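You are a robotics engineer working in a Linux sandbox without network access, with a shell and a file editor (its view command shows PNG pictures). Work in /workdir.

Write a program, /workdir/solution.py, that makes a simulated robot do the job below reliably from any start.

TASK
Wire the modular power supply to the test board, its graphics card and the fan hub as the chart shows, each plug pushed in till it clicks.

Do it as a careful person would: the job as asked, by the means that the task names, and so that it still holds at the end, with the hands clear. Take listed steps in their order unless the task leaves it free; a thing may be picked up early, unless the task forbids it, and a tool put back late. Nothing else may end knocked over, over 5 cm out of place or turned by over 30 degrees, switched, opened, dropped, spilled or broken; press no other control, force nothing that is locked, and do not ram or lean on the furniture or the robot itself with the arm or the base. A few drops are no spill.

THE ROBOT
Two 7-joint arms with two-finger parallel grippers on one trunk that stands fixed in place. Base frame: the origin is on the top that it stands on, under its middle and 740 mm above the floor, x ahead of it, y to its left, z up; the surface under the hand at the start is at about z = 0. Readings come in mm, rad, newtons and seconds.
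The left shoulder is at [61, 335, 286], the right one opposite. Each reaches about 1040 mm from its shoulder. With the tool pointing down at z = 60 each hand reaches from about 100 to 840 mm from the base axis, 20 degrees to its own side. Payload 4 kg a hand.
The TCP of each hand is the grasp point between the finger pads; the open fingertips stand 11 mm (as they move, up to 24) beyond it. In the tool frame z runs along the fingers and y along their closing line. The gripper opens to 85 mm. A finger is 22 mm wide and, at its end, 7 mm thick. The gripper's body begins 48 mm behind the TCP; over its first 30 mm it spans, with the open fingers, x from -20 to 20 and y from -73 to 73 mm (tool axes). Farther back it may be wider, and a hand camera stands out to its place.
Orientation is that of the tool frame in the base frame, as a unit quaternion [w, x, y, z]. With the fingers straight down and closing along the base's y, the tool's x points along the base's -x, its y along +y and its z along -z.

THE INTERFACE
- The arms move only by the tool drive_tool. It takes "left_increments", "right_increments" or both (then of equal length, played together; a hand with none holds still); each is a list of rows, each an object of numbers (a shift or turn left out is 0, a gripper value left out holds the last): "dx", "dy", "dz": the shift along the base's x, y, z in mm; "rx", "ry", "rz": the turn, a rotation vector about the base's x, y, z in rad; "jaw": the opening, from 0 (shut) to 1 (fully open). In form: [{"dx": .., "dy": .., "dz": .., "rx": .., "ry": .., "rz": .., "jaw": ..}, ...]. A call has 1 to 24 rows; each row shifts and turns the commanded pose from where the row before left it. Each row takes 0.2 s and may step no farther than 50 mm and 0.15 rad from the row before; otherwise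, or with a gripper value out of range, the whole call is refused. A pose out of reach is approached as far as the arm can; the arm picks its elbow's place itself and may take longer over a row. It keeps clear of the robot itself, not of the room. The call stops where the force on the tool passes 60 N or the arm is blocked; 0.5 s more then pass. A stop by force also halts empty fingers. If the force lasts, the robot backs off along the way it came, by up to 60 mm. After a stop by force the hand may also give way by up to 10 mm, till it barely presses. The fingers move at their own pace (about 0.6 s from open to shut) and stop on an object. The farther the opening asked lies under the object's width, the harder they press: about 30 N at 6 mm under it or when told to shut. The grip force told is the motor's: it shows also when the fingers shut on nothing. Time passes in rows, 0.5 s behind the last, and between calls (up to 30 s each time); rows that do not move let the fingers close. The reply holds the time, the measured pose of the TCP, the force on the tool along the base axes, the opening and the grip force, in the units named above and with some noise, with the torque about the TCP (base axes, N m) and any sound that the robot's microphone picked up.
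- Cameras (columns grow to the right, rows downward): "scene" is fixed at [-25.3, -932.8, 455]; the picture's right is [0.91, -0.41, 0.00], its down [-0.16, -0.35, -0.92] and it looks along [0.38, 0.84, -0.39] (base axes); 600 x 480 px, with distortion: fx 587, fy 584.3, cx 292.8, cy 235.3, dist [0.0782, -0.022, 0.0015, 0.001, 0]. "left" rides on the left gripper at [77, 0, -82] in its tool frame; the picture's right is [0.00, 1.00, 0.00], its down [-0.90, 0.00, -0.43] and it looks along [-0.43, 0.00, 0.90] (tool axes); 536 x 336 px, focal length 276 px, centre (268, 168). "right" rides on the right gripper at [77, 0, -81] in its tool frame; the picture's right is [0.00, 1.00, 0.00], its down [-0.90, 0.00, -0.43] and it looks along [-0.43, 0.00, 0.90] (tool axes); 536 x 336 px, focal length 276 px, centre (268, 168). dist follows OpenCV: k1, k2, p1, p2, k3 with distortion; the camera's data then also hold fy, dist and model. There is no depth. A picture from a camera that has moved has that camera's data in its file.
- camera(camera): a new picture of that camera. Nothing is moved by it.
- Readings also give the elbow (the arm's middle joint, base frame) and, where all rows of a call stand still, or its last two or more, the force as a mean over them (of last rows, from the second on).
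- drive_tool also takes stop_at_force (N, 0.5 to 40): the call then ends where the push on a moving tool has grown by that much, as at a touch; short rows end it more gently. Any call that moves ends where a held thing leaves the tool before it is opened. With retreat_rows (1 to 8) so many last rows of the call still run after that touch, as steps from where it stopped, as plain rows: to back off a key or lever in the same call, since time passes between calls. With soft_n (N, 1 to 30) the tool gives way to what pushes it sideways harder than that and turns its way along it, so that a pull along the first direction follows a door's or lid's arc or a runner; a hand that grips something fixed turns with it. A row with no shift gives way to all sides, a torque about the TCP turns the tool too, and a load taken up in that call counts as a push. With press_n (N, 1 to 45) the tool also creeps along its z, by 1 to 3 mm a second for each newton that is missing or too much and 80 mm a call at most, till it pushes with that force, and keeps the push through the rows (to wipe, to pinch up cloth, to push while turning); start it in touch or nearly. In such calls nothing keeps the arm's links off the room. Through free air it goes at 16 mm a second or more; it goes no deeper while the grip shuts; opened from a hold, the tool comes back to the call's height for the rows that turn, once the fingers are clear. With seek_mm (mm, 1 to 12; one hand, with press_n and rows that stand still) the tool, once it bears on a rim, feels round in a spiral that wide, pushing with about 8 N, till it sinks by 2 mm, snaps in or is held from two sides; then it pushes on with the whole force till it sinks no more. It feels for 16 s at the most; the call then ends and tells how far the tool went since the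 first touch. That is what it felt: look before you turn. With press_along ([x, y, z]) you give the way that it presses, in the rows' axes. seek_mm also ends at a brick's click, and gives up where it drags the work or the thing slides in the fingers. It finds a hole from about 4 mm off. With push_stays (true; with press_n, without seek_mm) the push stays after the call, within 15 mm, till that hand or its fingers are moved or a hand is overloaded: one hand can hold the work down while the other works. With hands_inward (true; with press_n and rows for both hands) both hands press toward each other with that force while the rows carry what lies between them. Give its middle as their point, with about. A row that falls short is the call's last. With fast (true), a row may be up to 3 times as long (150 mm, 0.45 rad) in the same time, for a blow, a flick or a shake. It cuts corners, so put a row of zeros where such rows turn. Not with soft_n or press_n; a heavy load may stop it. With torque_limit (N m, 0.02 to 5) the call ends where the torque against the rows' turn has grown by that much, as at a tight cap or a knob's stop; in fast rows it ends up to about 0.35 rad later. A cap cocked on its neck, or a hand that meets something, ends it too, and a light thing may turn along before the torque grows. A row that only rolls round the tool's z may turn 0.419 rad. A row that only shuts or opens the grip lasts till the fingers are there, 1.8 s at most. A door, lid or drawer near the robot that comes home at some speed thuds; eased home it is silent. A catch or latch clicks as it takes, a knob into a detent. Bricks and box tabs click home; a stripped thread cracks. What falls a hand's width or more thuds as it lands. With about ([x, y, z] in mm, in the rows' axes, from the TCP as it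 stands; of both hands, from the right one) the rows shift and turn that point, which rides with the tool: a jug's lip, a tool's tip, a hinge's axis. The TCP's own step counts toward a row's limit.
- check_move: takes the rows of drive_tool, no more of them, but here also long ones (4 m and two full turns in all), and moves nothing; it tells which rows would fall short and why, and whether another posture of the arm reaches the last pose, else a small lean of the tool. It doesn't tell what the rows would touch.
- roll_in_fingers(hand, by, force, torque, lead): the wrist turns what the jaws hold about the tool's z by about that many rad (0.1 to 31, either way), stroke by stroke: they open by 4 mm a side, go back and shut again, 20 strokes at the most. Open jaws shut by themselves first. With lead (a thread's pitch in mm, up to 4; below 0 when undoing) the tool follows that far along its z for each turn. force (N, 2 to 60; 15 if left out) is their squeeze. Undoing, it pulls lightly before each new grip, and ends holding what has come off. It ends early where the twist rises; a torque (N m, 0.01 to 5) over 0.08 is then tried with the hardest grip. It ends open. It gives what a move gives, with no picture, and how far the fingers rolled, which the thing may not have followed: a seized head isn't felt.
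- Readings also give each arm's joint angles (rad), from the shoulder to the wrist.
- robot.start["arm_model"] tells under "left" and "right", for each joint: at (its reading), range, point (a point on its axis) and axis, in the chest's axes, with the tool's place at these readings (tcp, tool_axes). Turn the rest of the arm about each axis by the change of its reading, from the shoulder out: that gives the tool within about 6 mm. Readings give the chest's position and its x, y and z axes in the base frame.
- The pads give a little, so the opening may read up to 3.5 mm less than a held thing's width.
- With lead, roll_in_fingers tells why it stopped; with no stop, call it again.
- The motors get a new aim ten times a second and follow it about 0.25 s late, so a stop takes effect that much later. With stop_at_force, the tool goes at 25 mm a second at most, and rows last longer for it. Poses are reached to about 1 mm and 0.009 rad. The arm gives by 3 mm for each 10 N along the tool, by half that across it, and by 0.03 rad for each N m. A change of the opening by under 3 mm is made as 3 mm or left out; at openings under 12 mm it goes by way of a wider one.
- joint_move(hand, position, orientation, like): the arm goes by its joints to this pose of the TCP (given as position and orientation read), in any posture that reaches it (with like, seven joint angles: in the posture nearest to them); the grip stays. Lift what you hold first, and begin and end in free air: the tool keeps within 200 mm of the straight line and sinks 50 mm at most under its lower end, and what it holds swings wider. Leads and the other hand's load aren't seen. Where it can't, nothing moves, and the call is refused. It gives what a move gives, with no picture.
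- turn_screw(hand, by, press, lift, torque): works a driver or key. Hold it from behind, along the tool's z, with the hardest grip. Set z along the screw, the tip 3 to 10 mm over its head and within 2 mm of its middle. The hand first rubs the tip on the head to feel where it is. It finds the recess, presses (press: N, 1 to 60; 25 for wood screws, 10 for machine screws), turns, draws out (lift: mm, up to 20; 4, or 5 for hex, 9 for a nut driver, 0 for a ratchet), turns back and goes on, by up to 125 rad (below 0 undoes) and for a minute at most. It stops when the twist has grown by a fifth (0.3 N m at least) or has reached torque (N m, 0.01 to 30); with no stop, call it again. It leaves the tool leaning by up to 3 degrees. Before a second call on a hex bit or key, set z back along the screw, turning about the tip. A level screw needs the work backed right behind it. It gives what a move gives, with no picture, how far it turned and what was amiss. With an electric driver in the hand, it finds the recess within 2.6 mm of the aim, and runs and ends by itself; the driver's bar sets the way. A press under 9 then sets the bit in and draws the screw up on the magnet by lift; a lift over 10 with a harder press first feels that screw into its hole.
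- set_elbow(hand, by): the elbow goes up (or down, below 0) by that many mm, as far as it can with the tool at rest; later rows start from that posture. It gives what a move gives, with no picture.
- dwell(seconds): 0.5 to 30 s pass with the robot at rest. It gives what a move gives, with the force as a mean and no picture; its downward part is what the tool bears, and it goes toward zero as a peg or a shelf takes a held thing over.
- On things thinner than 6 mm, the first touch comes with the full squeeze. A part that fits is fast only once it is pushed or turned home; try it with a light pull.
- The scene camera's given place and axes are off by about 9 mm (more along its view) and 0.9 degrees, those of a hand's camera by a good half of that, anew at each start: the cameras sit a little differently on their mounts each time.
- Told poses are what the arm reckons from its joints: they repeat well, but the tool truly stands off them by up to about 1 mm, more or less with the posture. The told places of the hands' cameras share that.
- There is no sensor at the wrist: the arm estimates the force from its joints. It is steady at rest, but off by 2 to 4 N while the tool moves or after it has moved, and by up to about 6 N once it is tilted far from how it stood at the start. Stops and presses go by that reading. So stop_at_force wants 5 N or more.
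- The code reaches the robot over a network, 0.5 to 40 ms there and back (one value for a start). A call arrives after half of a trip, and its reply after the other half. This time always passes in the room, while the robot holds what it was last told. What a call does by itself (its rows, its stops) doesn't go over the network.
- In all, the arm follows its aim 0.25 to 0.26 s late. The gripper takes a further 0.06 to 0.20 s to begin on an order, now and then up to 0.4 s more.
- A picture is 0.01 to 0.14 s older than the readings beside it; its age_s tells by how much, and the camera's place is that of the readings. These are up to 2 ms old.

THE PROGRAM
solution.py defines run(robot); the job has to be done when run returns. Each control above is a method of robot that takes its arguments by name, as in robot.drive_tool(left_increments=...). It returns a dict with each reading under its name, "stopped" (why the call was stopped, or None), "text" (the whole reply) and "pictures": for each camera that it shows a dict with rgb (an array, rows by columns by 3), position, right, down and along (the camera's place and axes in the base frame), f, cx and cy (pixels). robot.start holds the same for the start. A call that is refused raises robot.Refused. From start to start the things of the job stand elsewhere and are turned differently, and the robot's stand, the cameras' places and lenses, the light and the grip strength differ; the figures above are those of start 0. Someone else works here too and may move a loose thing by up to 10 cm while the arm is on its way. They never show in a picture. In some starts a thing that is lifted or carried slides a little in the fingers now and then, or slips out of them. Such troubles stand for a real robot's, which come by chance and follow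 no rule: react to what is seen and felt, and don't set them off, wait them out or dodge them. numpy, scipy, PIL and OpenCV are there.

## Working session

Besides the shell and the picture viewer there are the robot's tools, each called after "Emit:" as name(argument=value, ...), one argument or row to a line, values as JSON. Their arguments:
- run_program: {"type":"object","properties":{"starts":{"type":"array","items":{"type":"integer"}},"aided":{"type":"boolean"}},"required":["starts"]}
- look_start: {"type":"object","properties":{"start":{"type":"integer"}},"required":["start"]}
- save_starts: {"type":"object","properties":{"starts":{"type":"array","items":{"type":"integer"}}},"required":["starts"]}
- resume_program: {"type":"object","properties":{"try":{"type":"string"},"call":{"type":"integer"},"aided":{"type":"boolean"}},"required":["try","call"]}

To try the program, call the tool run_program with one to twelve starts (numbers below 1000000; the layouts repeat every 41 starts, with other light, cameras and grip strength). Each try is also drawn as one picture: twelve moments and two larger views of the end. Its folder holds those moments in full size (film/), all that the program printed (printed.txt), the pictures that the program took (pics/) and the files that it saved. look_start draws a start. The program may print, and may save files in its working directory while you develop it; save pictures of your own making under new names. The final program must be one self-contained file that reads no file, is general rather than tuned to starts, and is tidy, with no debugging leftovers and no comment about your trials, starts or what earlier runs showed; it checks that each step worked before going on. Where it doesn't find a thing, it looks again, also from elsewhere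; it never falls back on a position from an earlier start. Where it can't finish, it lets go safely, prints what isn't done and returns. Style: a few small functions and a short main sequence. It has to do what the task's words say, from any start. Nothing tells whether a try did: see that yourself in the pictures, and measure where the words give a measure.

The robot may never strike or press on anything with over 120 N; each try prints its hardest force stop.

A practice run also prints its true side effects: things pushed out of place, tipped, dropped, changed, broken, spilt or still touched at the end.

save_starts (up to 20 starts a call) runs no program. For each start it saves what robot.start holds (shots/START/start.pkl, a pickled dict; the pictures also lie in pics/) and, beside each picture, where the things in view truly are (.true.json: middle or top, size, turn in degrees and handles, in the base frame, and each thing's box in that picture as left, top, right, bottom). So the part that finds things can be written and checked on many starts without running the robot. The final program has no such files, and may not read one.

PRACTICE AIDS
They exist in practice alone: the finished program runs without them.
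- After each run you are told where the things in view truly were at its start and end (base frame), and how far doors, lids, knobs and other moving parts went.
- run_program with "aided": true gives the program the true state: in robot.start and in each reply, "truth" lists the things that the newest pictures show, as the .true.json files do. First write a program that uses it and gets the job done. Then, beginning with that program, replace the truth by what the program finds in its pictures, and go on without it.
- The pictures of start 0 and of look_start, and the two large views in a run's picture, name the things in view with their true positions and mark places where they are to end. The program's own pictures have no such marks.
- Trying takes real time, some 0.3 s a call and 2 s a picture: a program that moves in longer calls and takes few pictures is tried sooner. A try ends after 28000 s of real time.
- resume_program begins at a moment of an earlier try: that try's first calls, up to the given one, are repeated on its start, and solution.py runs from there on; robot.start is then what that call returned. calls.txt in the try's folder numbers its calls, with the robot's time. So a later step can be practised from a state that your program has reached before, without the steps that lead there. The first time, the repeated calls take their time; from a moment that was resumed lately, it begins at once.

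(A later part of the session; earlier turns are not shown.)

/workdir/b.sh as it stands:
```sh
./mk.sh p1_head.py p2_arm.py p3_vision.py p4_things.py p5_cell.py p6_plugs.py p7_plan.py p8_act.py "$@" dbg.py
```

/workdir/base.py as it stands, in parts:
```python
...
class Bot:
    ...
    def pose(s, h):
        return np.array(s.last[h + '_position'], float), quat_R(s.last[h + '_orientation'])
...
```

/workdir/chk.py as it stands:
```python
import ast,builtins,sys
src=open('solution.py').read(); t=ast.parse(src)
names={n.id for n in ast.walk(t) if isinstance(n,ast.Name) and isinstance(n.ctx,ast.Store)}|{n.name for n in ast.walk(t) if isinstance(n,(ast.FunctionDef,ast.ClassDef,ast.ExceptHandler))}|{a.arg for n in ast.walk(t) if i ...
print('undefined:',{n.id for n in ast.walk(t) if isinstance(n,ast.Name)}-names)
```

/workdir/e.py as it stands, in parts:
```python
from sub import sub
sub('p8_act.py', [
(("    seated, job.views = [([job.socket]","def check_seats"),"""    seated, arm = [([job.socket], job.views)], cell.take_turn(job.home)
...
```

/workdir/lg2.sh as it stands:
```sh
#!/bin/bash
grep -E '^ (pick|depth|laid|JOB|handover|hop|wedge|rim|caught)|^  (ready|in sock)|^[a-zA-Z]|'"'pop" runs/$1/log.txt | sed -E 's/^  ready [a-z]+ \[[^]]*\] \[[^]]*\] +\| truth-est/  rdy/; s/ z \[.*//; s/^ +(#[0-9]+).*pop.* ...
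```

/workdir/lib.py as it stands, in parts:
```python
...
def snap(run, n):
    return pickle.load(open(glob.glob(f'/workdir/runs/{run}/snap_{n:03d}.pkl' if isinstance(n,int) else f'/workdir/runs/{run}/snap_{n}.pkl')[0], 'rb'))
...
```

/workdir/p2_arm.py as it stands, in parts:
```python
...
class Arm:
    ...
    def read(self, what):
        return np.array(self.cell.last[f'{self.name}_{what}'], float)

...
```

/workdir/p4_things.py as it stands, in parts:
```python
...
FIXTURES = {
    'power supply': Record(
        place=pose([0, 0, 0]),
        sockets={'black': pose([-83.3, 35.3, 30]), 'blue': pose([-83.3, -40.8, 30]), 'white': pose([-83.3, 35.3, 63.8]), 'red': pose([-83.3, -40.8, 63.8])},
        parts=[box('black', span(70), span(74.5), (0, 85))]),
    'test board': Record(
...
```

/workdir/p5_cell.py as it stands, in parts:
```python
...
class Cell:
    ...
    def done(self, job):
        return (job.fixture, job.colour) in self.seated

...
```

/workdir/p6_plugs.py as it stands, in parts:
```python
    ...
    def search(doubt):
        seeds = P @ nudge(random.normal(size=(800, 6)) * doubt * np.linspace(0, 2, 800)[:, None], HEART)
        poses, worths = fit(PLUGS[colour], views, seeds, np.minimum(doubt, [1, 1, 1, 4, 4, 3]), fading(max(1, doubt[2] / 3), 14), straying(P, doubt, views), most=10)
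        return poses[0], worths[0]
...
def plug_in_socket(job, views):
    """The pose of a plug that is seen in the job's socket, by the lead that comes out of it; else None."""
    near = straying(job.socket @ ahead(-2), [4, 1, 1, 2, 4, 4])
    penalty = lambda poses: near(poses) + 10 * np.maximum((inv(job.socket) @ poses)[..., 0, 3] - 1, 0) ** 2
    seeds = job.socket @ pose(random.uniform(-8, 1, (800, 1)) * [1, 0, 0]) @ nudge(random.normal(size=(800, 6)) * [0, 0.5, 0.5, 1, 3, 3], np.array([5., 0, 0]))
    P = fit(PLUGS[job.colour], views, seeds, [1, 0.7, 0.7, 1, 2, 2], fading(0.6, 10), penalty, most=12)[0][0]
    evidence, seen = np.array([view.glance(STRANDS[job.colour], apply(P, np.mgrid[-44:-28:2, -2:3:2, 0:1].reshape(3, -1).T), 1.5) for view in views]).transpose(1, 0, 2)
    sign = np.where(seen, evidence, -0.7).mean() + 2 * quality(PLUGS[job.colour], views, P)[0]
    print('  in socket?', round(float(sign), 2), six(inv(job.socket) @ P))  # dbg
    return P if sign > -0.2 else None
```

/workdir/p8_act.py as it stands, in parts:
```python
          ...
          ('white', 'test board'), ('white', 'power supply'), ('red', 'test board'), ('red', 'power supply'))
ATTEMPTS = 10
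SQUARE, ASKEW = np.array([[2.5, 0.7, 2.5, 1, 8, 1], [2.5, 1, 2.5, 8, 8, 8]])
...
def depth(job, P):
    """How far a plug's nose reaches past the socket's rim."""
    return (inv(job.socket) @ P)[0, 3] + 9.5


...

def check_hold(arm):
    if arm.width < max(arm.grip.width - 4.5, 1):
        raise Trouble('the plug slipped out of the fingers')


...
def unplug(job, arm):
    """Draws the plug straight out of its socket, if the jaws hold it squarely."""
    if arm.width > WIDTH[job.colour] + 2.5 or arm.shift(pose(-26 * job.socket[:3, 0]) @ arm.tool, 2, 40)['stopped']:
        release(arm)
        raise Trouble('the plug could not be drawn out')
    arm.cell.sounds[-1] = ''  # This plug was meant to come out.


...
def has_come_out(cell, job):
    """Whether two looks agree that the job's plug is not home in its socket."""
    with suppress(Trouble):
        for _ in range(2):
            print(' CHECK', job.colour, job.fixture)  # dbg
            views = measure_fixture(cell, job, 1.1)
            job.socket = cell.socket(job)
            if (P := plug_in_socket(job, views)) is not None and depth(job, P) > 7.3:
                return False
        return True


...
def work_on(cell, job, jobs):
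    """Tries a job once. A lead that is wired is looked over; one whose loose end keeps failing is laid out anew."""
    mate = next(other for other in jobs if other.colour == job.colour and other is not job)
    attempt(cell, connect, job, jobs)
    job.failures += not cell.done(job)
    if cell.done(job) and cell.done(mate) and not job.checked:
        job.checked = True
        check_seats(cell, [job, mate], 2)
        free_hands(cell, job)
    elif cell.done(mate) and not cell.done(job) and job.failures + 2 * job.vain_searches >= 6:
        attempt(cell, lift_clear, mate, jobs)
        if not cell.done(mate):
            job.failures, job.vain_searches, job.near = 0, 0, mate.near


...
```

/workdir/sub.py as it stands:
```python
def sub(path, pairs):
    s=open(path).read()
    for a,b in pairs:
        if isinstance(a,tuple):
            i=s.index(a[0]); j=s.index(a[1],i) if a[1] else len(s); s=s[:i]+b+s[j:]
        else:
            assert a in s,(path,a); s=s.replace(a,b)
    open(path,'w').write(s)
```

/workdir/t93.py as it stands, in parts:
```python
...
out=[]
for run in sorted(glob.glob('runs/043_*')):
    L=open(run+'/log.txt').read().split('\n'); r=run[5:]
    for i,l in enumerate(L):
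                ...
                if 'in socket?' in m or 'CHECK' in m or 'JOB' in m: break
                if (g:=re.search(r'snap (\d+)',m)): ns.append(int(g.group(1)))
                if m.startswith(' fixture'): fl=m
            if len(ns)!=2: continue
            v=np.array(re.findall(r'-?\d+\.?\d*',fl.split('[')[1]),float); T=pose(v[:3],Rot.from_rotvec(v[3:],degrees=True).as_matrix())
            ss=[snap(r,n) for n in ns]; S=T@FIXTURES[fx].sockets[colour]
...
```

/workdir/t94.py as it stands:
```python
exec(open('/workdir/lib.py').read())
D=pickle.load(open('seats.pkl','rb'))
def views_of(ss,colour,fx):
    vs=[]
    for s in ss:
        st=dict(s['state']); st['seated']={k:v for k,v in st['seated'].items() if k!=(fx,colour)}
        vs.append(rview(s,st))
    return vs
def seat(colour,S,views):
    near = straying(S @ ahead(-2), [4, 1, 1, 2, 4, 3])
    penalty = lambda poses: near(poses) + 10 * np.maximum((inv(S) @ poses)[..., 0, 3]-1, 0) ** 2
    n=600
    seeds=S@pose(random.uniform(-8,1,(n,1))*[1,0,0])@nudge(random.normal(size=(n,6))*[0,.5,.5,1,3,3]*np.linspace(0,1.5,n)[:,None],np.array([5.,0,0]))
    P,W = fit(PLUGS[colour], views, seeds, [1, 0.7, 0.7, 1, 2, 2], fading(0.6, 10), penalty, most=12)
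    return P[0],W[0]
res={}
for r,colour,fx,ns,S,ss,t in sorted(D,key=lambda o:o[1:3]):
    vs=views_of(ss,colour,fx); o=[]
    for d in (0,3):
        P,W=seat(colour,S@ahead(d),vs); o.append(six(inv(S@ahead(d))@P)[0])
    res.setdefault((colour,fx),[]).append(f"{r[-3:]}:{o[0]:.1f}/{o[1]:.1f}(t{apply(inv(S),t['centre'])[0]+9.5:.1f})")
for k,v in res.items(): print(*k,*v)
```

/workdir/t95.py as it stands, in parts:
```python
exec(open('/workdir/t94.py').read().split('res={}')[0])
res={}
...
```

```bash
cd /workdir && cat > ed.py <<'E'
from sub import sub
sub('p8_act.py', [("    arm.cell.sounds[-1] = ''", "    check_hold(arm)\n    arm.cell.sounds[-1] = ''"),
("    elif cell.done(mate) and not cell.done(job) and job.failures + 2 * job.vain_searches >= 6:", "    elif cell.done(mate) and not cell.done(job) and job.failures + 2 * job.vain_searches >= 6 and max(job.attempts, mate.attempts) < ATTEMPTS - 2:"),
("ATTEMPTS = 10", "ATTEMPTS = 12")])
E
python3 ed.py; cat > t96.py <<'E'
exec(open('/workdir/t94.py').read().split('def seat')[0])
import re,io,contextlib
def run1(colour,S,vs):
    b=io.StringIO()
    with contextlib.redirect_stdout(b): plug_in_socket(Record(colour=colour,socket=S),vs)
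    w=b.getvalue().replace('[',' ').split(); return float(w[2]),float(w[3])
res={}
for r,colour,fx,ns,S,ss,t in D:
    sg,x=run1(colour,S,views_of(ss,colour,fx)); res.setdefault((colour,fx,'in'),[]).append(f'{sg:.2f},{x:.1f}')
for run in sorted(glob.glob('runs/043_*')):
    L=open(run+'/log.txt').read().split('\n'); r=run[5:]
    for i,l in enumerate(L):
        if l.startswith(' JOB') and l.endswith(' 0 connect'):
            w=l.split(); colour=w[1]; fx=' '.join(w[2:4]); ns=[]
            for m in L[i+1:i+80]:
                if (g:=re.search(r'snap (\d+)',m)): ns.append(int(g.group(1)))
                if m.startswith(' fixture'): break
            v=np.array(re.findall(r'-?\d+\.?\d*',m.split('[')[1]),float); T=pose(v[:3],Rot.from_rotvec(v[3:],degrees=True).as_matrix())
            ss=[snap(r,n) for n in ns]; S=T@FIXTURES[fx].sockets[colour]
            for s in ss: s['state']['things'][fx]=(T,FIXTURES[fx].parts)
            sg,x=run1(colour,S,views_of(ss,colour,fx)); res.setdefault((colour,fx,'empty'),[]).append(f'{sg:.2f}')
for k in sorted(res): print(*k,*res[k])
E
time python3 t96.py
```

```text
black power supply empty -0.56 -0.82 -0.61 -0.78 -0.62 -0.70 -0.61 -0.51 -0.72 -0.67
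black power supply in 0.73,0.1 0.71,-0.4 0.51,-4.9 0.72,-0.2 0.74,-0.0 0.59,-0.8 0.43,0.1 0.76,-0.1 0.59,-0.9 0.45,0.6
black test board empty -0.48 -0.49 -0.30 -0.42 -0.40 -0.51 -0.50 -0.47 -0.48 -0.41
black test board in 0.28,-0.0 0.06,-0.8 0.12,-2.3 0.41,0.9 0.09,-0.9 0.03,-1.2 0.51,0.1 0.33,-0.0 0.29,-0.3 0.12,-0.5
blue fan hub empty -0.74 -0.85 -0.77 -0.77 -0.81 -0.72 -0.78 -0.81 -0.72 -0.79
blue fan hub in 0.67,-0.7 0.51,-0.8 0.69,-0.3 0.69,-1.1 0.66,-0.5 0.63,-2.0 0.73,-1.1 0.72,-0.4 0.76,-0.4 0.78,-0.8
blue power supply empty -0.93 -0.88 -0.88 -0.92 -0.89 -0.81 -0.89 -0.85 -0.77 -0.87
blue power supply in 0.65,-0.8 0.44,-0.7 0.48,-0.3 0.54,-0.8 0.71,-0.4 0.54,-1.2 0.58,-0.4 0.97,-0.8 0.70,-1.1 0.65,-0.5
red power supply empty -0.83 -0.74 -0.83 -0.66 -0.87 -0.85 -0.78 -0.77 -0.73
red power supply in 0.87,-1.5 0.66,-1.7 0.80,-0.7 0.94,-0.2 0.92,-0.5 0.78,-0.7 0.68,-0.1
red test board empty -0.73 -0.73 -0.74 -0.61 -0.70 -0.71 -0.70 -0.83 -0.81
red test board in 0.66,-0.8 0.26,-1.4 0.22,-2.0 0.59,-0.8 -0.06,0.4 0.62,-1.1 0.52,-0.7
white power supply empty -0.18 -0.66 -0.53 -0.34 -0.83 -0.01 -0.60 -0.43 -0.61
white power supply in 0.90,-2.1 0.85,-1.1 1.26,-1.3 0.84,-1.0 0.80,-1.1 0.92,-0.7 1.13,-0.4 0.93,-0.5 0.62,-1.8
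white test board empty -0.75 -0.64 -0.76 -0.70 -0.65 -0.70 -0.74 -0.76 -0.71 -0.75
white test board in 0.74,0.5 0.79,-1.1 0.50,-0.5 0.72,-0.8 0.68,-0.6 0.65,-0.4 0.44,-0.1 0.82,-0.4 0.64,0.1
real	1m48.894s
user	1m41.040s
sys	0m9.956s
```

```bash
cd /workdir && grep -c "ATTEMPTS = 12" p8_act.py && cat > ed.py <<'E'
from sub import sub
sub('p6_plugs.py', [("    return P if sign > -0.2 else None", "    return P if sign > (0.2 if job.colour == 'white' else -0.2) else None  # The black lead has yellow strands, too.")])
sub('p8_act.py', [("depth(job, P) > 7.3", "depth(job, P) > 7.4")])
E
python3 ed.py && ./b.sh && python3 chk.py && mkdir -p bak/c12 && cp p?_*.py dbg.py bak/c12/ && grep -c forced solution.py; sed -n '/^def unplug/,/^def pick/p' p8_act.py
```

```text
1
undefined: set()
0
def unplug(job, arm):
    """Draws the plug straight out of its socket, if the jaws hold it squarely."""
    if arm.width > WIDTH[job.colour] + 2.5 or arm.shift(pose(-26 * job.socket[:3, 0]) @ arm.tool, 2, 40)['stopped']:
        release(arm)
        raise Trouble('the plug could not be drawn out')
    check_hold(arm)
    arm.cell.sounds[-1] = ''  # This plug was meant to come out.


def pick(cell, job, finds):
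```

Emit:
run_program(
  starts=[251,255,265,268,270,272,275,276,277,278,279,282],
  aided=true,
)

```text
start 251: the program ran to its end; ended at 1866 s after 992 calls; force stops 0; side effects: none; picture: runs/044_start251/film.png
truly, at the start (base frame, mm): twenty-four-pin power lead middle [216.0, -209.0, 13.0]; black twenty-four-pin plug middle [319.0, -207.0, 9.0], turned -115.0 degrees; black twenty-four-pin plug middle [282.0, -292.0, 7.0], turned -116.0 degrees; eight-pin power lead middle [216.0, 224.0, 4.0]; white eight-pin plug middle [333.0, 231.0, 7.0], turned -99.0 degrees; white eight-pin plug middle [325.0, 180.0, 7.0], turned -99.0 degrees; six-pin power lead middle [200.0, 317.0, 4.0]; red six-pin plug middle [310.0, 319.0, 7.0], turned -102.0 degrees; red six-pin plug middle [299.0, 270.0, 7.0], turned -102.0 degrees; four-pin power lead middle [413.0, -376.0, 3.0]; blue four-pin plug middle [507.0, -392.0, 7.0], turned -116.0 degrees; blue four-pin plug middle [483.0, -440.0, 7.0], turned -116.0 degrees; wiring chart middle [548.0, 147.0, 133.0], turned -90.0 degrees
truly, at the end (base frame, mm): twenty-four-pin power lead middle [301.0, -89.0, 75.0]; black twenty-four-pin plug middle [368.0, -157.0, 33.0], turned -91.0 degrees; black twenty-four-pin plug middle [347.0, -57.0, 42.0], turned 180.0 degrees; eight-pin power lead middle [326.0, -40.0, 98.0]; white eight-pin plug middle [369.0, -157.0, 66.0], turned -90.0 degrees; white eight-pin plug middle [413.0, 67.0, 42.0], turned -89.0 degrees; six-pin power lead middle [297.0, -119.0, 110.0]; red six-pin plug middle [369.0, -233.0, 66.0], turned -90.0 degrees; red six-pin plug middle [249.0, -38.0, 126.0], turned 90.0 degrees; four-pin power lead middle [242.0, -211.0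, 46.0]; blue four-pin plug middle [369.0, -233.0, 32.0], turned -90.0 degrees; blue four-pin plug middle [229.0, -193.0, 36.0], turned -90.0 degrees
8 ok; 0 pops;

start 255: the program ran to its end; ended at 2577 s after 1423 calls; force stops 0; side effects: none; picture: runs/044_start255/film.png
truly, at the start (base frame, mm): twenty-four-pin power lead middle [195.0, -414.0, 6.0]; black twenty-four-pin plug middle [259.0, -333.0, 7.0], turned -63.0 degrees; black twenty-four-pin plug middle [298.0, -410.0, 7.0], turned -63.0 degrees; eight-pin power lead middle [120.0, 172.0, 6.0]; white eight-pin plug middle [227.0, 219.0, 8.0], turned -79.0 degrees; white eight-pin plug middle [237.0, 171.0, 7.0], turned -78.0 degrees; six-pin power lead middle [252.0, 222.0, 4.0]; red six-pin plug middle [341.0, 285.0, 7.0], turned -67.0 degrees; red six-pin plug middle [361.0, 239.0, 7.0], turned -68.0 degrees; four-pin power lead middle [330.0, -517.0, 3.0]; blue four-pin plug middle [421.0, -487.0, 7.0], turned -88.0 degrees; blue four-pin plug middle [423.0, -541.0, 7.0], turned -88.0 degrees; wiring chart middle [517.0, 139.0, 133.0], turned -94.0 degrees
truly, at the end (base frame, mm): twenty-four-pin power lead middle [255.0, -86.0, 68.0]; black twenty-four-pin plug middle [318.0, -157.0, 32.0], turned -91.0 degrees; black twenty-four-pin plug middle [297.0, -57.0, 42.0], turned 180.0 degrees; eight-pin power lead middle [271.0, -43.0, 83.0]; white eight-pin plug middle [319.0, -157.0, 66.0], turned -90.0 degrees; white eight-pin plug middle [363.0, 67.0, 42.0], turned -89.0 degrees; six-pin power lead middle [244.0, -127.0, 114.0]; red six-pin plug middle [319.0, -233.0, 66.0], turned -90.0 degrees; red six-pin plug middle [198.0, -38.0, 126.0], turned 90.0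 degrees; four-pin power lead middle [197.0, -191.0, 44.0]; blue four-pin plug middle [318.0, -233.0, 32.0], turned -91.0 degrees; blue four-pin plug middle [179.0, -193.0, 36.0], turned -90.0 degrees
8 ok; 0 pops; whi-t:right arm was stopped: stopped; whi-p:plug did not find the socket; whi-p:jaws missed the plug; red-p:jaws missed the plug; red-p:jaws missed the plug; red-p:plug must be taken anew

start 265: the program ran to its end; ended at 2074 s after 1110 calls; force stops 0; side effects: none; picture: runs/044_start265/film.png
truly, at the start (base frame, mm): twenty-four-pin power lead middle [280.0, -284.0, 8.0]; black twenty-four-pin plug middle [359.0, -216.0, 7.0], turned -75.0 degrees; black twenty-four-pin plug middle [381.0, -299.0, 7.0], turned -75.0 degrees; eight-pin power lead middle [201.0, 238.0, 4.0]; white eight-pin plug middle [317.0, 248.0, 7.0], turned -98.0 degrees; white eight-pin plug middle [310.0, 196.0, 7.0], turned -98.0 degrees; six-pin power lead middle [312.0, 296.0, 4.0]; red six-pin plug middle [405.0, 345.0, 7.0], turned -67.0 degrees; red six-pin plug middle [424.0, 299.0, 7.0], turned -67.0 degrees; four-pin power lead middle [312.0, -529.0, 3.0]; blue four-pin plug middle [400.0, -491.0, 7.0], turned -83.0 degrees; blue four-pin plug middle [406.0, -545.0, 7.0], turned -83.0 degrees; wiring chart middle [615.0, 149.0, 133.0], turned -95.0 degrees
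truly, at the end (base frame, mm): twenty-four-pin power lead middle [357.0, -85.0, 80.0]; black twenty-four-pin plug middle [418.0, -157.0, 33.0], turned -90.0 degrees; eight-pin power lead middle [388.0, -43.0, 66.0]; white eight-pin plug middle [419.0, -157.0, 66.0], turned -90.0 degrees; white eight-pin plug middle [464.0, 67.0, 42.0], turned -90.0 degrees; six-pin power lead middle [336.0, -127.0, 117.0]; red six-pin plug middle [419.0, -233.0, 65.0], turned -90.0 degrees; red six-pin plug middle [300.0, -38.0, 126.0], turned 91.0 degrees; four-pin power lead middle [296.0, -195.0, 43.0]; blue four-pin plug middle [419.0, -233.0, 32.0], turned -90.0 degrees; blue four-pin plug middle [279.0, -193.0, 36.0], turned -90.0 degrees
8 ok; 0 pops; bla-t:something is in the way of the; red-p:plug must be taken anew; red-p:plug must be taken anew

start 268: the program ran to its end; ended at 2877 s after 1477 calls; force stops 4, the hardest at 84 N; side effects: none; picture: runs/044_start268/film.png
truly, at the start (base frame, mm): twenty-four-pin power lead middle [295.0, -250.0, 6.0]; black twenty-four-pin plug middle [353.0, -168.0, 7.0], turned -60.0 degrees; black twenty-four-pin plug middle [398.0, -232.0, 7.0], turned -58.0 degrees; eight-pin power lead middle [259.0, 283.0, 4.0]; white eight-pin plug middle [373.0, 255.0, 7.0], turned -117.0 degrees; white eight-pin plug middle [349.0, 208.0, 7.0], turned -117.0 degrees; six-pin power lead middle [306.0, 452.0, 4.0]; red six-pin plug middle [413.0, 430.0, 7.0], turned -115.0 degrees; red six-pin plug middle [393.0, 384.0, 7.0], turned -115.0 degrees; four-pin power lead middle [399.0, -467.0, 3.0]; blue four-pin plug middle [459.0, -393.0, 7.0], turned -55.0 degrees; blue four-pin plug middle [490.0,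 -437.0, 7.0], turned -55.0 degrees; wiring chart middle [598.0, 222.0, 133.0], turned -88.0 degrees
truly, at the end (base frame, mm): twenty-four-pin power lead middle [467.0, -314.0, 9.0]; black twenty-four-pin plug middle [408.0, -351.0, 21.0], turned 104.0 degrees; black twenty-four-pin plug middle [422.0, -396.0, 13.0], turned 179.0 degrees; eight-pin power lead middle [259.0, 283.0, 4.0]; white eight-pin plug middle [373.0, 255.0, 7.0], turned -117.0 degrees; white eight-pin plug middle [349.0, 208.0, 7.0], turned -117.0 degrees; six-pin power lead middle [306.0, 452.0, 4.0]; red six-pin plug middle [413.0, 430.0, 7.0], turned -115.0 degrees; red six-pin plug middle [393.0, 384.0, 7.0], turned -115.0 degrees; four-pin power lead middle [396.0, -456.0, 3.0]; blue four-pin plug middle [462.0, -388.0, 7.0], turned -71.0 degrees; blue four-pin plug middle [490.0, -439.0, 7.0], turned -56.0 degrees
3 ok; 3 pops; n the way of the; bla-t:left arm did not get out of th; the black plug came out of the power; bla-p:jaws missed the plug; bla-t:no loose plug was found that a; bla-t:no loose plug was found that a; bla-p:plug is no longer there; bla-t:no loose plug was found that a; bla-p:jaws missed the plug; abort

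start 270: the program ran to its end; ended at 2266 s after 1182 calls; force stops 1, the hardest at 80 N; side effects: none; picture: runs/044_start270/film.png
truly, at the start (base frame, mm): twenty-four-pin power lead middle [292.0, -226.0, 8.0]; black twenty-four-pin plug middle [381.0, -168.0, 7.0], turned -85.0 degrees; black twenty-four-pin plug middle [389.0, -253.0, 7.0], turned -85.0 degrees; eight-pin power lead middle [211.0, 230.0, 4.0]; white eight-pin plug middle [328.0, 239.0, 7.0], turned -99.0 degrees; white eight-pin plug middle [320.0, 187.0, 7.0], turned -99.0 degrees; six-pin power lead middle [257.0, 356.0, 4.0]; red six-pin plug middle [365.0, 375.0, 7.0], turned -93.0 degrees; red six-pin plug middle [362.0, 325.0, 7.0], turned -93.0 degrees; four-pin power lead middle [472.0, -277.0, 3.0]; blue four-pin plug middle [565.0, -301.0, 7.0], turned -121.0 degrees; blue four-pin plug middle [537.0, -347.0, 7.0], turned -121.0 degrees; wiring chart middle [647.0, 231.0, 133.0], turned -89.0 degrees
truly, at the end (base frame, mm): twenty-four-pin power lead middle [345.0, -59.0, 72.0]; black twenty-four-pin plug middle [417.0, -106.0, 31.0], turned -93.0 degrees; black twenty-four-pin plug middle [397.0, -7.0, 42.0], turned 180.0 degrees; eight-pin power lead middle [379.0, 13.0, 107.0]; white eight-pin plug middle [464.0, 117.0, 42.0], turned -90.0 degrees; white eight-pin plug middle [419.0, -107.0, 67.0], turned -90.0 degrees; six-pin power lead middle [341.0, -51.0, 125.0]; red six-pin plug middle [418.0, -182.0, 67.0], turned -95.0 degrees; red six-pin plug middle [299.0, 13.0, 127.0], turned 89.0 degrees; four-pin power lead middle [295.0, -146.0, 43.0]; blue four-pin plug middle [419.0, -183.0, 32.0], turned -90.0 degrees; blue four-pin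 plug middle [279.0, -143.0, 36.0], turned -90.0 degrees
10 ok; 2 pops; bla-t:something is in the way of the; bla-t:something is in the way of the; the black plug came out of the test ; the red plug came out of the test bo

start 272: the program ran to its end; ended at 2569 s after 1472 calls; force stops 0; side effects: none; picture: runs/044_start272/film.png
truly, at the start (base frame, mm): twenty-four-pin power lead middle [412.0, -258.0, 6.0]; black twenty-four-pin plug middle [499.0, -206.0, 7.0], turned -80.0 degrees; black twenty-four-pin plug middle [513.0, -290.0, 7.0], turned -80.0 degrees; eight-pin power lead middle [308.0, 341.0, 4.0]; white eight-pin plug middle [424.0, 353.0, 7.0], turned -97.0 degrees; white eight-pin plug middle [418.0, 301.0, 7.0], turned -97.0 degrees; six-pin power lead middle [324.0, 482.0, 4.0]; red six-pin plug middle [431.0, 504.0, 7.0], turned -91.0 degrees; red six-pin plug middle [430.0, 455.0, 7.0], turned -91.0 degrees; four-pin power lead middle [322.0, -324.0, 3.0]; blue four-pin plug middle [417.0, -317.0, 7.0], turned -102.0 degrees; blue four-pin plug middle [405.0, -370.0, 7.0], turned -102.0 degrees; wiring chart middle [600.0, 310.0, 133.0], turned -85.0 degrees
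truly, at the end (base frame, mm): twenty-four-pin power lead middle [378.0, 77.0, 61.0]; black twenty-four-pin plug middle [418.0, -7.0, 32.0], turned -92.0 degrees; black twenty-four-pin plug middle [397.0, 93.0, 43.0], turned 180.0 degrees; eight-pin power lead middle [396.0, 107.0, 85.0]; white eight-pin plug middle [463.0, 217.0, 42.0], turned -89.0 degrees; white eight-pin plug middle [419.0, -7.0, 66.0], turned -90.0 degrees; six-pin power lead middle [327.0, 38.0, 108.0]; red six-pin plug middle [300.0, 112.0, 126.0], turned 90.0 degrees; red six-pin plug middle [419.0, -83.0, 66.0], turned -91.0 degrees; four-pin power lead middle [296.0, -44.0, 43.0]; blue four-pin plug middle [419.0, -83.0, 32.0], turned -90.0 degrees; blue four-pin plug middle [278.0, -43.0, 36.0], turned -90.0 degrees; red seal ring middle [156.0, -700.0, 15.0], turned -90.0 degrees; seal holder middle [156.0, -700.0, 9.0], turned -90.0 degrees; white pump top middle [276.0, -745.0, 16.0], turned -90.0 degrees
8 ok; 0 pops; bla-t:plug did not find the socket; red-t:something is in the way of the; red-t:plug did not find the socket

start 275: the program ran to its end; ended at 1784 s after 918 calls; force stops 0; side effects: none; picture: runs/044_start275/film.png
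truly, at the start (base frame, mm): twenty-four-pin power lead middle [279.0, -237.0, 8.0]; black twenty-four-pin plug middle [352.0, -162.0, 7.0], turned -71.0 degrees; black twenty-four-pin plug middle [381.0, -243.0, 7.0], turned -71.0 degrees; eight-pin power lead middle [317.0, 206.0, 4.0]; white eight-pin plug middle [431.0, 236.0, 7.0], turned -88.0 degrees; white eight-pin plug middle [433.0, 184.0, 7.0], turned -88.0 degrees; six-pin power lead middle [266.0, 402.0, 4.0]; red six-pin plug middle [372.0, 372.0, 7.0], turned -119.0 degrees; red six-pin plug middle [347.0, 328.0, 7.0], turned -119.0 degrees; four-pin power lead middle [241.0, -474.0, 3.0]; blue four-pin plug middle [336.0, -470.0, 7.0], turned -104.0 degrees; blue four-pin plug middle [323.0, -522.0, 7.0], turned -104.0 degrees; wiring chart middle [627.0, 173.0, 133.0], turned -88.0 degrees
truly, at the end (base frame, mm): twenty-four-pin power lead middle [366.0, -28.0, 71.0]; black twenty-four-pin plug middle [419.0, -107.0, 32.0], turned -90.0 degrees; black twenty-four-pin plug middle [397.0, -7.0, 42.0], turned 180.0 degrees; eight-pin power lead middle [398.0, 10.0, 99.0]; white eight-pin plug middle [464.0, 117.0, 42.0], turned -90.0 degrees; white eight-pin plug middle [419.0, -107.0, 66.0], turned -90.0 degrees; six-pin power lead middle [310.0, -85.0, 99.0]; red six-pin plug middle [419.0, -183.0, 65.0], turned -90.0 degrees; red six-pin plug middle [298.0, 12.0, 126.0], turned 90.0 degrees; four-pin power lead middle [302.0, -136.0, 42.0]; blue four-pin plug middle [419.0, -183.0, 32.0], turned -90.0 degrees; blue four-pin plug middle [278.0, -143.0, 36.0], turned -90.0 degrees
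8 ok; 0 pops; bla-t:something is in the way of the

start 276: the program ran to its end; ended at 1777 s after 935 calls; force stops 0; side effects: none; picture: runs/044_start276/film.png
truly, at the start (base frame, mm): twenty-four-pin power lead middle [425.0, -340.0, 6.0]; black twenty-four-pin plug middle [520.0, -298.0, 7.0], turned -91.0 degrees; black twenty-four-pin plug middle [518.0, -384.0, 7.0], turned -91.0 degrees; eight-pin power lead middle [260.0, 293.0, 4.0]; white eight-pin plug middle [377.0, 292.0, 7.0], turned -103.0 degrees; white eight-pin plug middle [365.0, 242.0, 7.0], turned -103.0 degrees; six-pin power lead middle [309.0, 372.0, 4.0]; red six-pin plug middle [416.0, 397.0, 7.0], turned -90.0 degrees; red six-pin plug middle [416.0, 347.0, 7.0], turned -90.0 degrees; four-pin power lead middle [319.0, -444.0, 3.0]; blue four-pin plug middle [414.0, -436.0, 7.0], turned -102.0 degrees; blue four-pin plug middle [404.0, -489.0, 7.0], turned -102.0 degrees; wiring chart middle [630.0, 218.0, 133.0], turned -86.0 degrees
truly, at the end (base frame, mm): twenty-four-pin power lead middle [361.0, -27.0, 71.0]; black twenty-four-pin plug middle [418.0, -107.0, 32.0], turned -91.0 degrees; black twenty-four-pin plug middle [397.0, -7.0, 42.0], turned 180.0 degrees; eight-pin power lead middle [385.0, 9.0, 94.0]; white eight-pin plug middle [419.0, -107.0, 66.0], turned -90.0 degrees; white eight-pin plug middle [463.0, 117.0, 42.0], turned -90.0 degrees; six-pin power lead middle [324.0, -59.0, 111.0]; red six-pin plug middle [419.0, -183.0, 66.0], turned -90.0 degrees; red six-pin plug middle [299.0, 11.0, 126.0], turned 90.0 degrees; four-pin power lead middle [297.0, -144.0, 44.0]; blue four-pin plug middle [419.0, -183.0, 32.0], turned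 -90.0 degrees; blue four-pin plug middle [279.0, -143.0, 36.0], turned -90.0 degrees
8 ok; 0 pops;

start 277: the program ran to its end; ended at 1809 s after 933 calls; force stops 0; side effects: none; picture: runs/044_start277/film.png
truly, at the start (base frame, mm): twenty-four-pin power lead middle [244.0, -188.0, 8.0]; black twenty-four-pin plug middle [347.0, -176.0, 7.0], turned -108.0 degrees; black twenty-four-pin plug middle [319.0, -258.0, 7.0], turned -107.0 degrees; eight-pin power lead middle [209.0, 261.0, 4.0]; white eight-pin plug middle [323.0, 287.0, 7.0], turned -90.0 degrees; white eight-pin plug middle [323.0, 235.0, 7.0], turned -90.0 degrees; six-pin power lead middle [227.0, 390.0, 4.0]; red six-pin plug middle [307.0, 465.0, 7.0], turned -60.0 degrees; red six-pin plug middle [332.0, 422.0, 7.0], turned -60.0 degrees; four-pin power lead middle [384.0, -257.0, 3.0]; blue four-pin plug middle [474.0, -236.0, 7.0], turned -126.0 degrees; blue four-pin plug middle [443.0, -280.0, 7.0], turned -126.0 degrees; wiring chart middle [544.0, 255.0, 133.0], turned -88.0 degrees
truly, at the end (base frame, mm): twenty-four-pin power lead middle [310.0, 20.0, 73.0]; black twenty-four-pin plug middle [369.0, -57.0, 32.0], turned -91.0 degrees; black twenty-four-pin plug middle [347.0, 43.0, 42.0], turned 180.0 degrees; eight-pin power lead middle [366.0, 43.0, 71.0]; white eight-pin plug middle [413.0, 167.0, 42.0], turned -90.0 degrees; white eight-pin plug middle [368.0, -57.0, 66.0], turned -92.0 degrees; six-pin power lead middle [253.0, -40.0, 93.0]; red six-pin plug middle [248.0, 62.0, 126.0], turned 90.0 degrees; red six-pin plug middle [369.0, -133.0, 66.0], turned -90.0 degrees; four-pin power lead middle [246.0, -134.0, 44.0]; blue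 four-pin plug middle [369.0, -133.0, 32.0], turned -90.0 degrees; blue four-pin plug middle [229.0, -93.0, 36.0], turned -90.0 degrees
8 ok; 0 pops; whi-p:plug must be taken anew; red-t:left arm was stopped: stopped

start 278: the program ran to its end; ended at 2202 s after 1260 calls; force stops 0; side effects: none; picture: runs/044_start278/film.png
truly, at the start (base frame, mm): black twenty-four-pin plug middle [346.0, -261.0, 7.0], turned -74.0 degrees; black twenty-four-pin plug middle [370.0, -344.0, 7.0], turned -74.0 degrees; eight-pin power lead middle [188.0, 212.0, 4.0]; white eight-pin plug middle [290.0, 269.0, 7.0], turned -74.0 degrees; white eight-pin plug middle [305.0, 219.0, 7.0], turned -74.0 degrees; six-pin power lead middle [261.0, 323.0, 4.0]; red six-pin plug middle [347.0, 390.0, 7.0], turned -65.0 degrees; red six-pin plug middle [368.0, 345.0, 7.0], turned -65.0 degrees; four-pin power lead middle [463.0, -439.0, 3.0]; blue four-pin plug middle [548.0, -396.0, 7.0], turned -79.0 degrees; blue four-pin plug middle [558.0, -449.0, 7.0], turned -79.0 degrees; wiring chart middle [605.0, 208.0, 133.0], turned -91.0 degrees
truly, at the end (base frame, mm): twenty-four-pin power lead middle [401.0, -30.0, 61.0]; black twenty-four-pin plug middle [418.0, -106.0, 32.0], turned -93.0 degrees; black twenty-four-pin plug middle [397.0, -6.0, 42.0], turned 180.0 degrees; eight-pin power lead middle [395.0, 4.0, 59.0]; white eight-pin plug middle [419.0, -107.0, 66.0], turned -90.0 degrees; white eight-pin plug middle [463.0, 117.0, 42.0], turned -89.0 degrees; six-pin power lead middle [311.0, -106.0, 119.0]; red six-pin plug middle [419.0, -183.0, 66.0], turned -91.0 degrees; red six-pin plug middle [299.0, 13.0, 126.0], turned 89.0 degrees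; four-pin power lead middle [291.0, -159.0, 45.0]; blue four-pin plug middle [419.0, -183.0, 32.0], turned -90.0 degrees; blue four-pin plug middle [279.0, -143.0, 36.0], turned -90.0 degrees
8 ok; 0 pops; bla-p:plug did not find the socket; red-p:plug must be taken anew

start 279: the program ran to its end; ended at 1850 s after 951 calls; force stops 0; side effects: none; picture: runs/044_start279/film.png
truly, at the start (base frame, mm): twenty-four-pin power lead middle [254.0, -261.0, 15.0]; black twenty-four-pin plug middle [348.0, -219.0, 7.0], turned -92.0 degrees; black twenty-four-pin plug middle [344.0, -304.0, 7.0], turned -92.0 degrees; eight-pin power lead middle [245.0, 242.0, 4.0]; white eight-pin plug middle [356.0, 203.0, 7.0], turned -122.0 degrees; white eight-pin plug middle [328.0, 159.0, 7.0], turned -122.0 degrees; six-pin power lead middle [305.0, 370.0, 4.0]; red six-pin plug middle [408.0, 331.0, 7.0], turned -124.0 degrees; red six-pin plug middle [379.0, 289.0, 7.0], turned -124.0 degrees; four-pin power lead middle [336.0, -486.0, 3.0]; blue four-pin plug middle [430.0, -504.0, 7.0], turned -118.0 degrees; blue four-pin plug middle [405.0, -552.0, 7.0], turned -118.0 degrees; wiring chart middle [612.0, 251.0, 133.0], turned -96.0 degrees
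truly, at the end (base frame, mm): twenty-four-pin power lead middle [365.0, -80.0, 78.0]; black twenty-four-pin plug middle [419.0, -157.0, 32.0], turned -91.0 degrees; black twenty-four-pin plug middle [397.0, -57.0, 42.0], turned 180.0 degrees; eight-pin power lead middle [395.0, -40.0, 106.0]; white eight-pin plug middle [419.0, -157.0, 66.0], turned -92.0 degrees; six-pin power lead middle [338.0, -112.0, 111.0]; red six-pin plug middle [419.0, -233.0, 67.0], turned -90.0 degrees; four-pin power lead middle [295.0, -195.0, 43.0]; blue four-pin plug middle [419.0, -233.0, 32.0], turned -90.0 degrees; blue four-pin plug middle [279.0, -193.0, 36.0], turned -90.0 degrees
8 ok; 0 pops; whi-p:plug must be taken anew; whi-p:plug must be taken anew

start 282: the program ran to its end; ended at 4073 s after 2066 calls; force stops 0; side effects: none; picture: runs/044_start282/film.png
truly, at the start (base frame, mm): twenty-four-pin power lead middle [173.0, -230.0, 6.0]; black twenty-four-pin plug middle [274.0, -209.0, 7.0], turned -103.0 degrees; black twenty-four-pin plug middle [255.0, -293.0, 7.0], turned -102.0 degrees; eight-pin power lead middle [192.0, 383.0, 4.0]; white eight-pin plug middle [297.0, 331.0, 7.0], turned -129.0 degrees; white eight-pin plug middle [264.0, 290.0, 7.0], turned -129.0 degrees; six-pin power lead middle [304.0, 380.0, 9.0]; red six-pin plug middle [378.0, 457.0, 7.0], turned -54.0 degrees; red six-pin plug middle [407.0, 417.0, 7.0], turned -54.0 degrees; four-pin power lead middle [413.0, -346.0, 3.0]; blue four-pin plug middle [471.0, -270.0, 7.0], turned -54.0 degrees; blue four-pin plug middle [503.0, -313.0, 7.0], turned -54.0 degrees; wiring chart middle [555.0, 309.0, 133.0], turned -87.0 degrees
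truly, at the end (base frame, mm): twenty-four-pin power lead middle [311.0, 22.0, 73.0]; black twenty-four-pin plug middle [368.0, -57.0, 33.0], turned -91.0 degrees; black twenty-four-pin plug middle [347.0, 43.0, 42.0], turned 180.0 degrees; eight-pin power lead middle [325.0, 58.0, 72.0]; white eight-pin plug middle [369.0, -57.0, 65.0], turned -90.0 degrees; white eight-pin plug middle [414.0, 167.0, 42.0], turned -90.0 degrees; six-pin power lead middle [327.0, 339.0, 28.0]; red six-pin plug middle [226.0, 412.0, 10.0], turned -88.0 degrees; red six-pin plug middle [306.0, 188.0, 34.0], turned -18.0 degrees; four-pin power lead middle [245.0, -96.0, 43.0]; blue four-pin plug middle [369.0, -133.0, 32.0], turned -90.0 degrees; blue four-pin plug middle [229.0, -93.0, 36.0], turned -90.0 degrees; wiring chart middle [555.0, 309.0, 133.0], turned -87.0 degrees
6 ok; 0 pops; lug was found that a; red-t:no loose plug was found that a; red-t:no loose plug was found that a; red-t:no loose plug was found that a; red-t:no loose plug was found that a; red-t:plug must be taken anew; red-t:jaws missed the plug; red-t:plug is no longer there; red-t:plug must be taken anew; abort
```

```bash
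cd /workdir; for r in 044_start268 044_start282 044_start270; do echo "== $r"; ./lg2.sh $r | cut -c1-300; done
```

```text
== 044_start268
 |bench [513.9 -145.1 0. 0. 0. 0.2] [0.37 0.47]
 |socket r body 0 25 |XX bla-p plug slipped out of the fingers
 |socket l body 10 34 |rdy [-0.1 -0.5 -0.5] y0 t91 |rim -0.4~4.1 |d8.7 T |ok bla-p
 |XX bla-t no loose plug was found that a hand can get at
 |table r lead 0 110 |XX bla-t plug must be taken anew |laid 342 -255
 |socket l body 60 76 |rdy [0.1 -0. -0.5] y-88 t1 |rim 1.5~1.5~2.1 |d14.9 F |XX bla-t plug slipped out of the fingers
 |in?-0.41,-0.1 |table r lead -15 136 |XX bla-t plug must be taken anew |laid 358 -194
 |socket r body 10 17 |POP#486 |laid 503 -296
 |in?-0.53,-0.7 |socket r body 10 51 |rdy [1.2 0.8 0.8] y1 t94 |rdy [-0.1 0.9 0.8] y1 t94 |rim 0.9~4.7 |d10.1 T |ok bla-p
 |handover r nose -30 71 |XX bla-t something is in the way of the fingers
 |handover l nose 150 78 |handover 47 |XX bla-t left arm did not get out of the way |POP#729 |in?-0.78,1.5 |in?-0.77,0.9 |the black plug came out of the power supply
 |in?-0.73,0.4 |handover l nose -20 52 |handover 23 |XX bla-p jaws missed the plug |laid 351 -109
 |socket l body 10 50 |rdy [1.3 -1.2 -1.7] y-1 t87 |rim -1.0~0.4~0.5~0.2~0.0~-0.2~4.4 |d8.1 T |ok bla-p
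 |XX bla-t no loose plug was found that a hand can get at
 |XX bla-t no loose plug was found that a hand can get at
 |socket r body 0 40 |XX bla-p plug is no longer there
 |XX bla-t no loose plug was found that a hand can get at
 |socket r body 10 49 |POP#1379 |laid 394 -367
 |in?-0.7,1.9 |handover l nose -20 92 |handover 25 |XX bla-p jaws missed the plug |laid 353 -228 |abort |Not done: the black plug is not in the power supply. |Not done: the black plug is not in the test board. |Not done: the blue plug is not in the power supply. |Not done: the blue plug is not in th
== 044_start282
 |bench [459.7 -93.1 0. 0. 0. 0.4] [0.38 0.46]
 |socket l body 10 38 |rdy [1.2 0.4 -0. ] y0 t93 |rim -0.6~2.9 |d8.4 T |ok bla-p
 |handover r nose -50 84 |handover 30 |rdy [0.1 0.2 -1.5] y-90 t1 |rim -0.1~3.7 |d8.5 T |ok bla-t |in?0.1,-0.1 |in?0.71,-0.7
 |socket r body 0 33 |rdy [0.5 -0.3 -0.5] y0 t91 |rim -0.3~2.8 |d10.9 T |ok blu-p
 |handover r nose 0 58 |handover 22 |rdy [0. 0.4 0.4] y-1 t2 |rim 0.2~2.9 |d10.4 T |ok blu-f |in?0.64,-0.7 |in?0.33,0.2
 |handover r nose 0 59 |XX whi-t plug must be taken anew |laid 348 292
 |handover r nose 0 53 |handover 21 |rdy [-0.1 -0.6 -0.8] y0 t3 |rim 0.1~3.8 |d10.8 T |ok whi-t
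 |socket l body -10 60 |rdy [0.6 0.3 -0.3] y0 t89 |rdy [1.2 -1.1 0.5] y0 t89 |rim 0.2~-0.3~-0.4~-0.3~-0.6~-0.4~1.8 |d9.4 T |ok whi-p |in?0.67,-0.9 |in?0.59,0.4
 |XX red-t no loose plug was found that a hand can get at
 |XX red-t no loose plug was found that a hand can get at
 |XX red-t no loose plug was found that a hand can get at
 |XX red-t no loose plug was found that a hand can get at
 |XX red-t no loose plug was found that a hand can get at
 |table l lead 30 127 |XX red-t plug must be taken anew |laid 311 308
 |table l lead 0 121 |XX red-t jaws missed the plug
 |table l lead 30 130 |XX red-t plug is no longer there
 |table l lead 15 137 |XX red-t plug must be taken anew |laid 219 400 |abort |Not done: the red plug is not in the test board. |Not done: the red plug is not in the power supply.
== 044_start270
 |bench [514. -141.5 0. 0. 0. 0.5] [0.38 0.44]
 |socket r body 0 24 |rdy [-0.7 -0.6 -0.3] y0 t91 |rim -0.5~4.3 |d8.8 T |ok bla-p
 |handover r nose 10 84 |XX bla-t something is in the way of the fingers
 |handover r nose 10 97 |XX bla-t something is in the way of the fingers
 |socket l body 60 100 |rdy [-0.6 -0.4 0.4] y-90 t1 |rim -0.2~3.8 |d11.9 T |ok bla-t |POP#274 |in?-0.6,-2.1 |in?-0.56,-1. |the black plug came out of the test board
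 |in?-0.47,-0.4 |handover r flat -160 91 |handover 36 |rdy [-1.3 -0.3 0.4] y-90 t1 |rim -0.5~4.2 |d8.6 T |ok bla-t |in?-0.15,-0.5 |in?0.36,1.
 |socket r body 0 34 |rdy [-1.2 -0.5 -0.6] y0 t88 |rim -0.4~4.3 |d8.7 T |ok blu-p
 |handover r nose 0 61 |handover 21 |rdy [-0.8 -0.7 0.1] y-1 t2 |rdy [-0. 0.5 -0.9] y-1 t2 |rim -0.1~2.9 |d9.0 T |ok blu-f |in?0.68,0.3 |in?0.59,-0.8
 |handover r nose 0 51 |handover 20 |rdy [-0.1 0.3 -1.3] y0 t0 |rim -0.5~4.5 |d8.7 T |ok whi-t
 |socket l body 0 65 |rdy [1. -0.1 0.3] y0 t89 |rdy [-0.7 0.9 2.3] y0 t89 |rim 0.3~2.9 |d13.6 F |caught 0.4 |wedge [-0.3 4.5] 1 |ok whi-p |in?0.67,-0.9 |in?0.79,-0.3
 |handover l nose 0 75 |handover 27 |rdy [1. 1.4 -0.1] y180 t1 |rdy [0.9 0.6 -0.2] y180 t1 |rim -1.6~4.0 |d8.5 T |ok red-t
 |handover l nose 160 98 |handover 32 |POP#1006 |rdy [-3.6 -0.1 -0.2] y1 t114 |rdy [-1.5 -0.4 0.7] y0 t114 |rim -0.0~5.1 |d9.0 T |ok red-p |in?0.84,-0.7 |in?-0.8,0.9 |in?-0.8,1.5 |the red plug came out of the test board
 |in?-0.77,-0.6 |handover l flat 170 56 |handover 23 |rdy [-0.4 1. 0.7] y180 t3 |rdy [-0.7 0.4 0.3] y180 t3 |rim 0.1~5.1 |d9.5 T |ok red-t |in?0.45,-0.6 |in?0.69,-1.5
```

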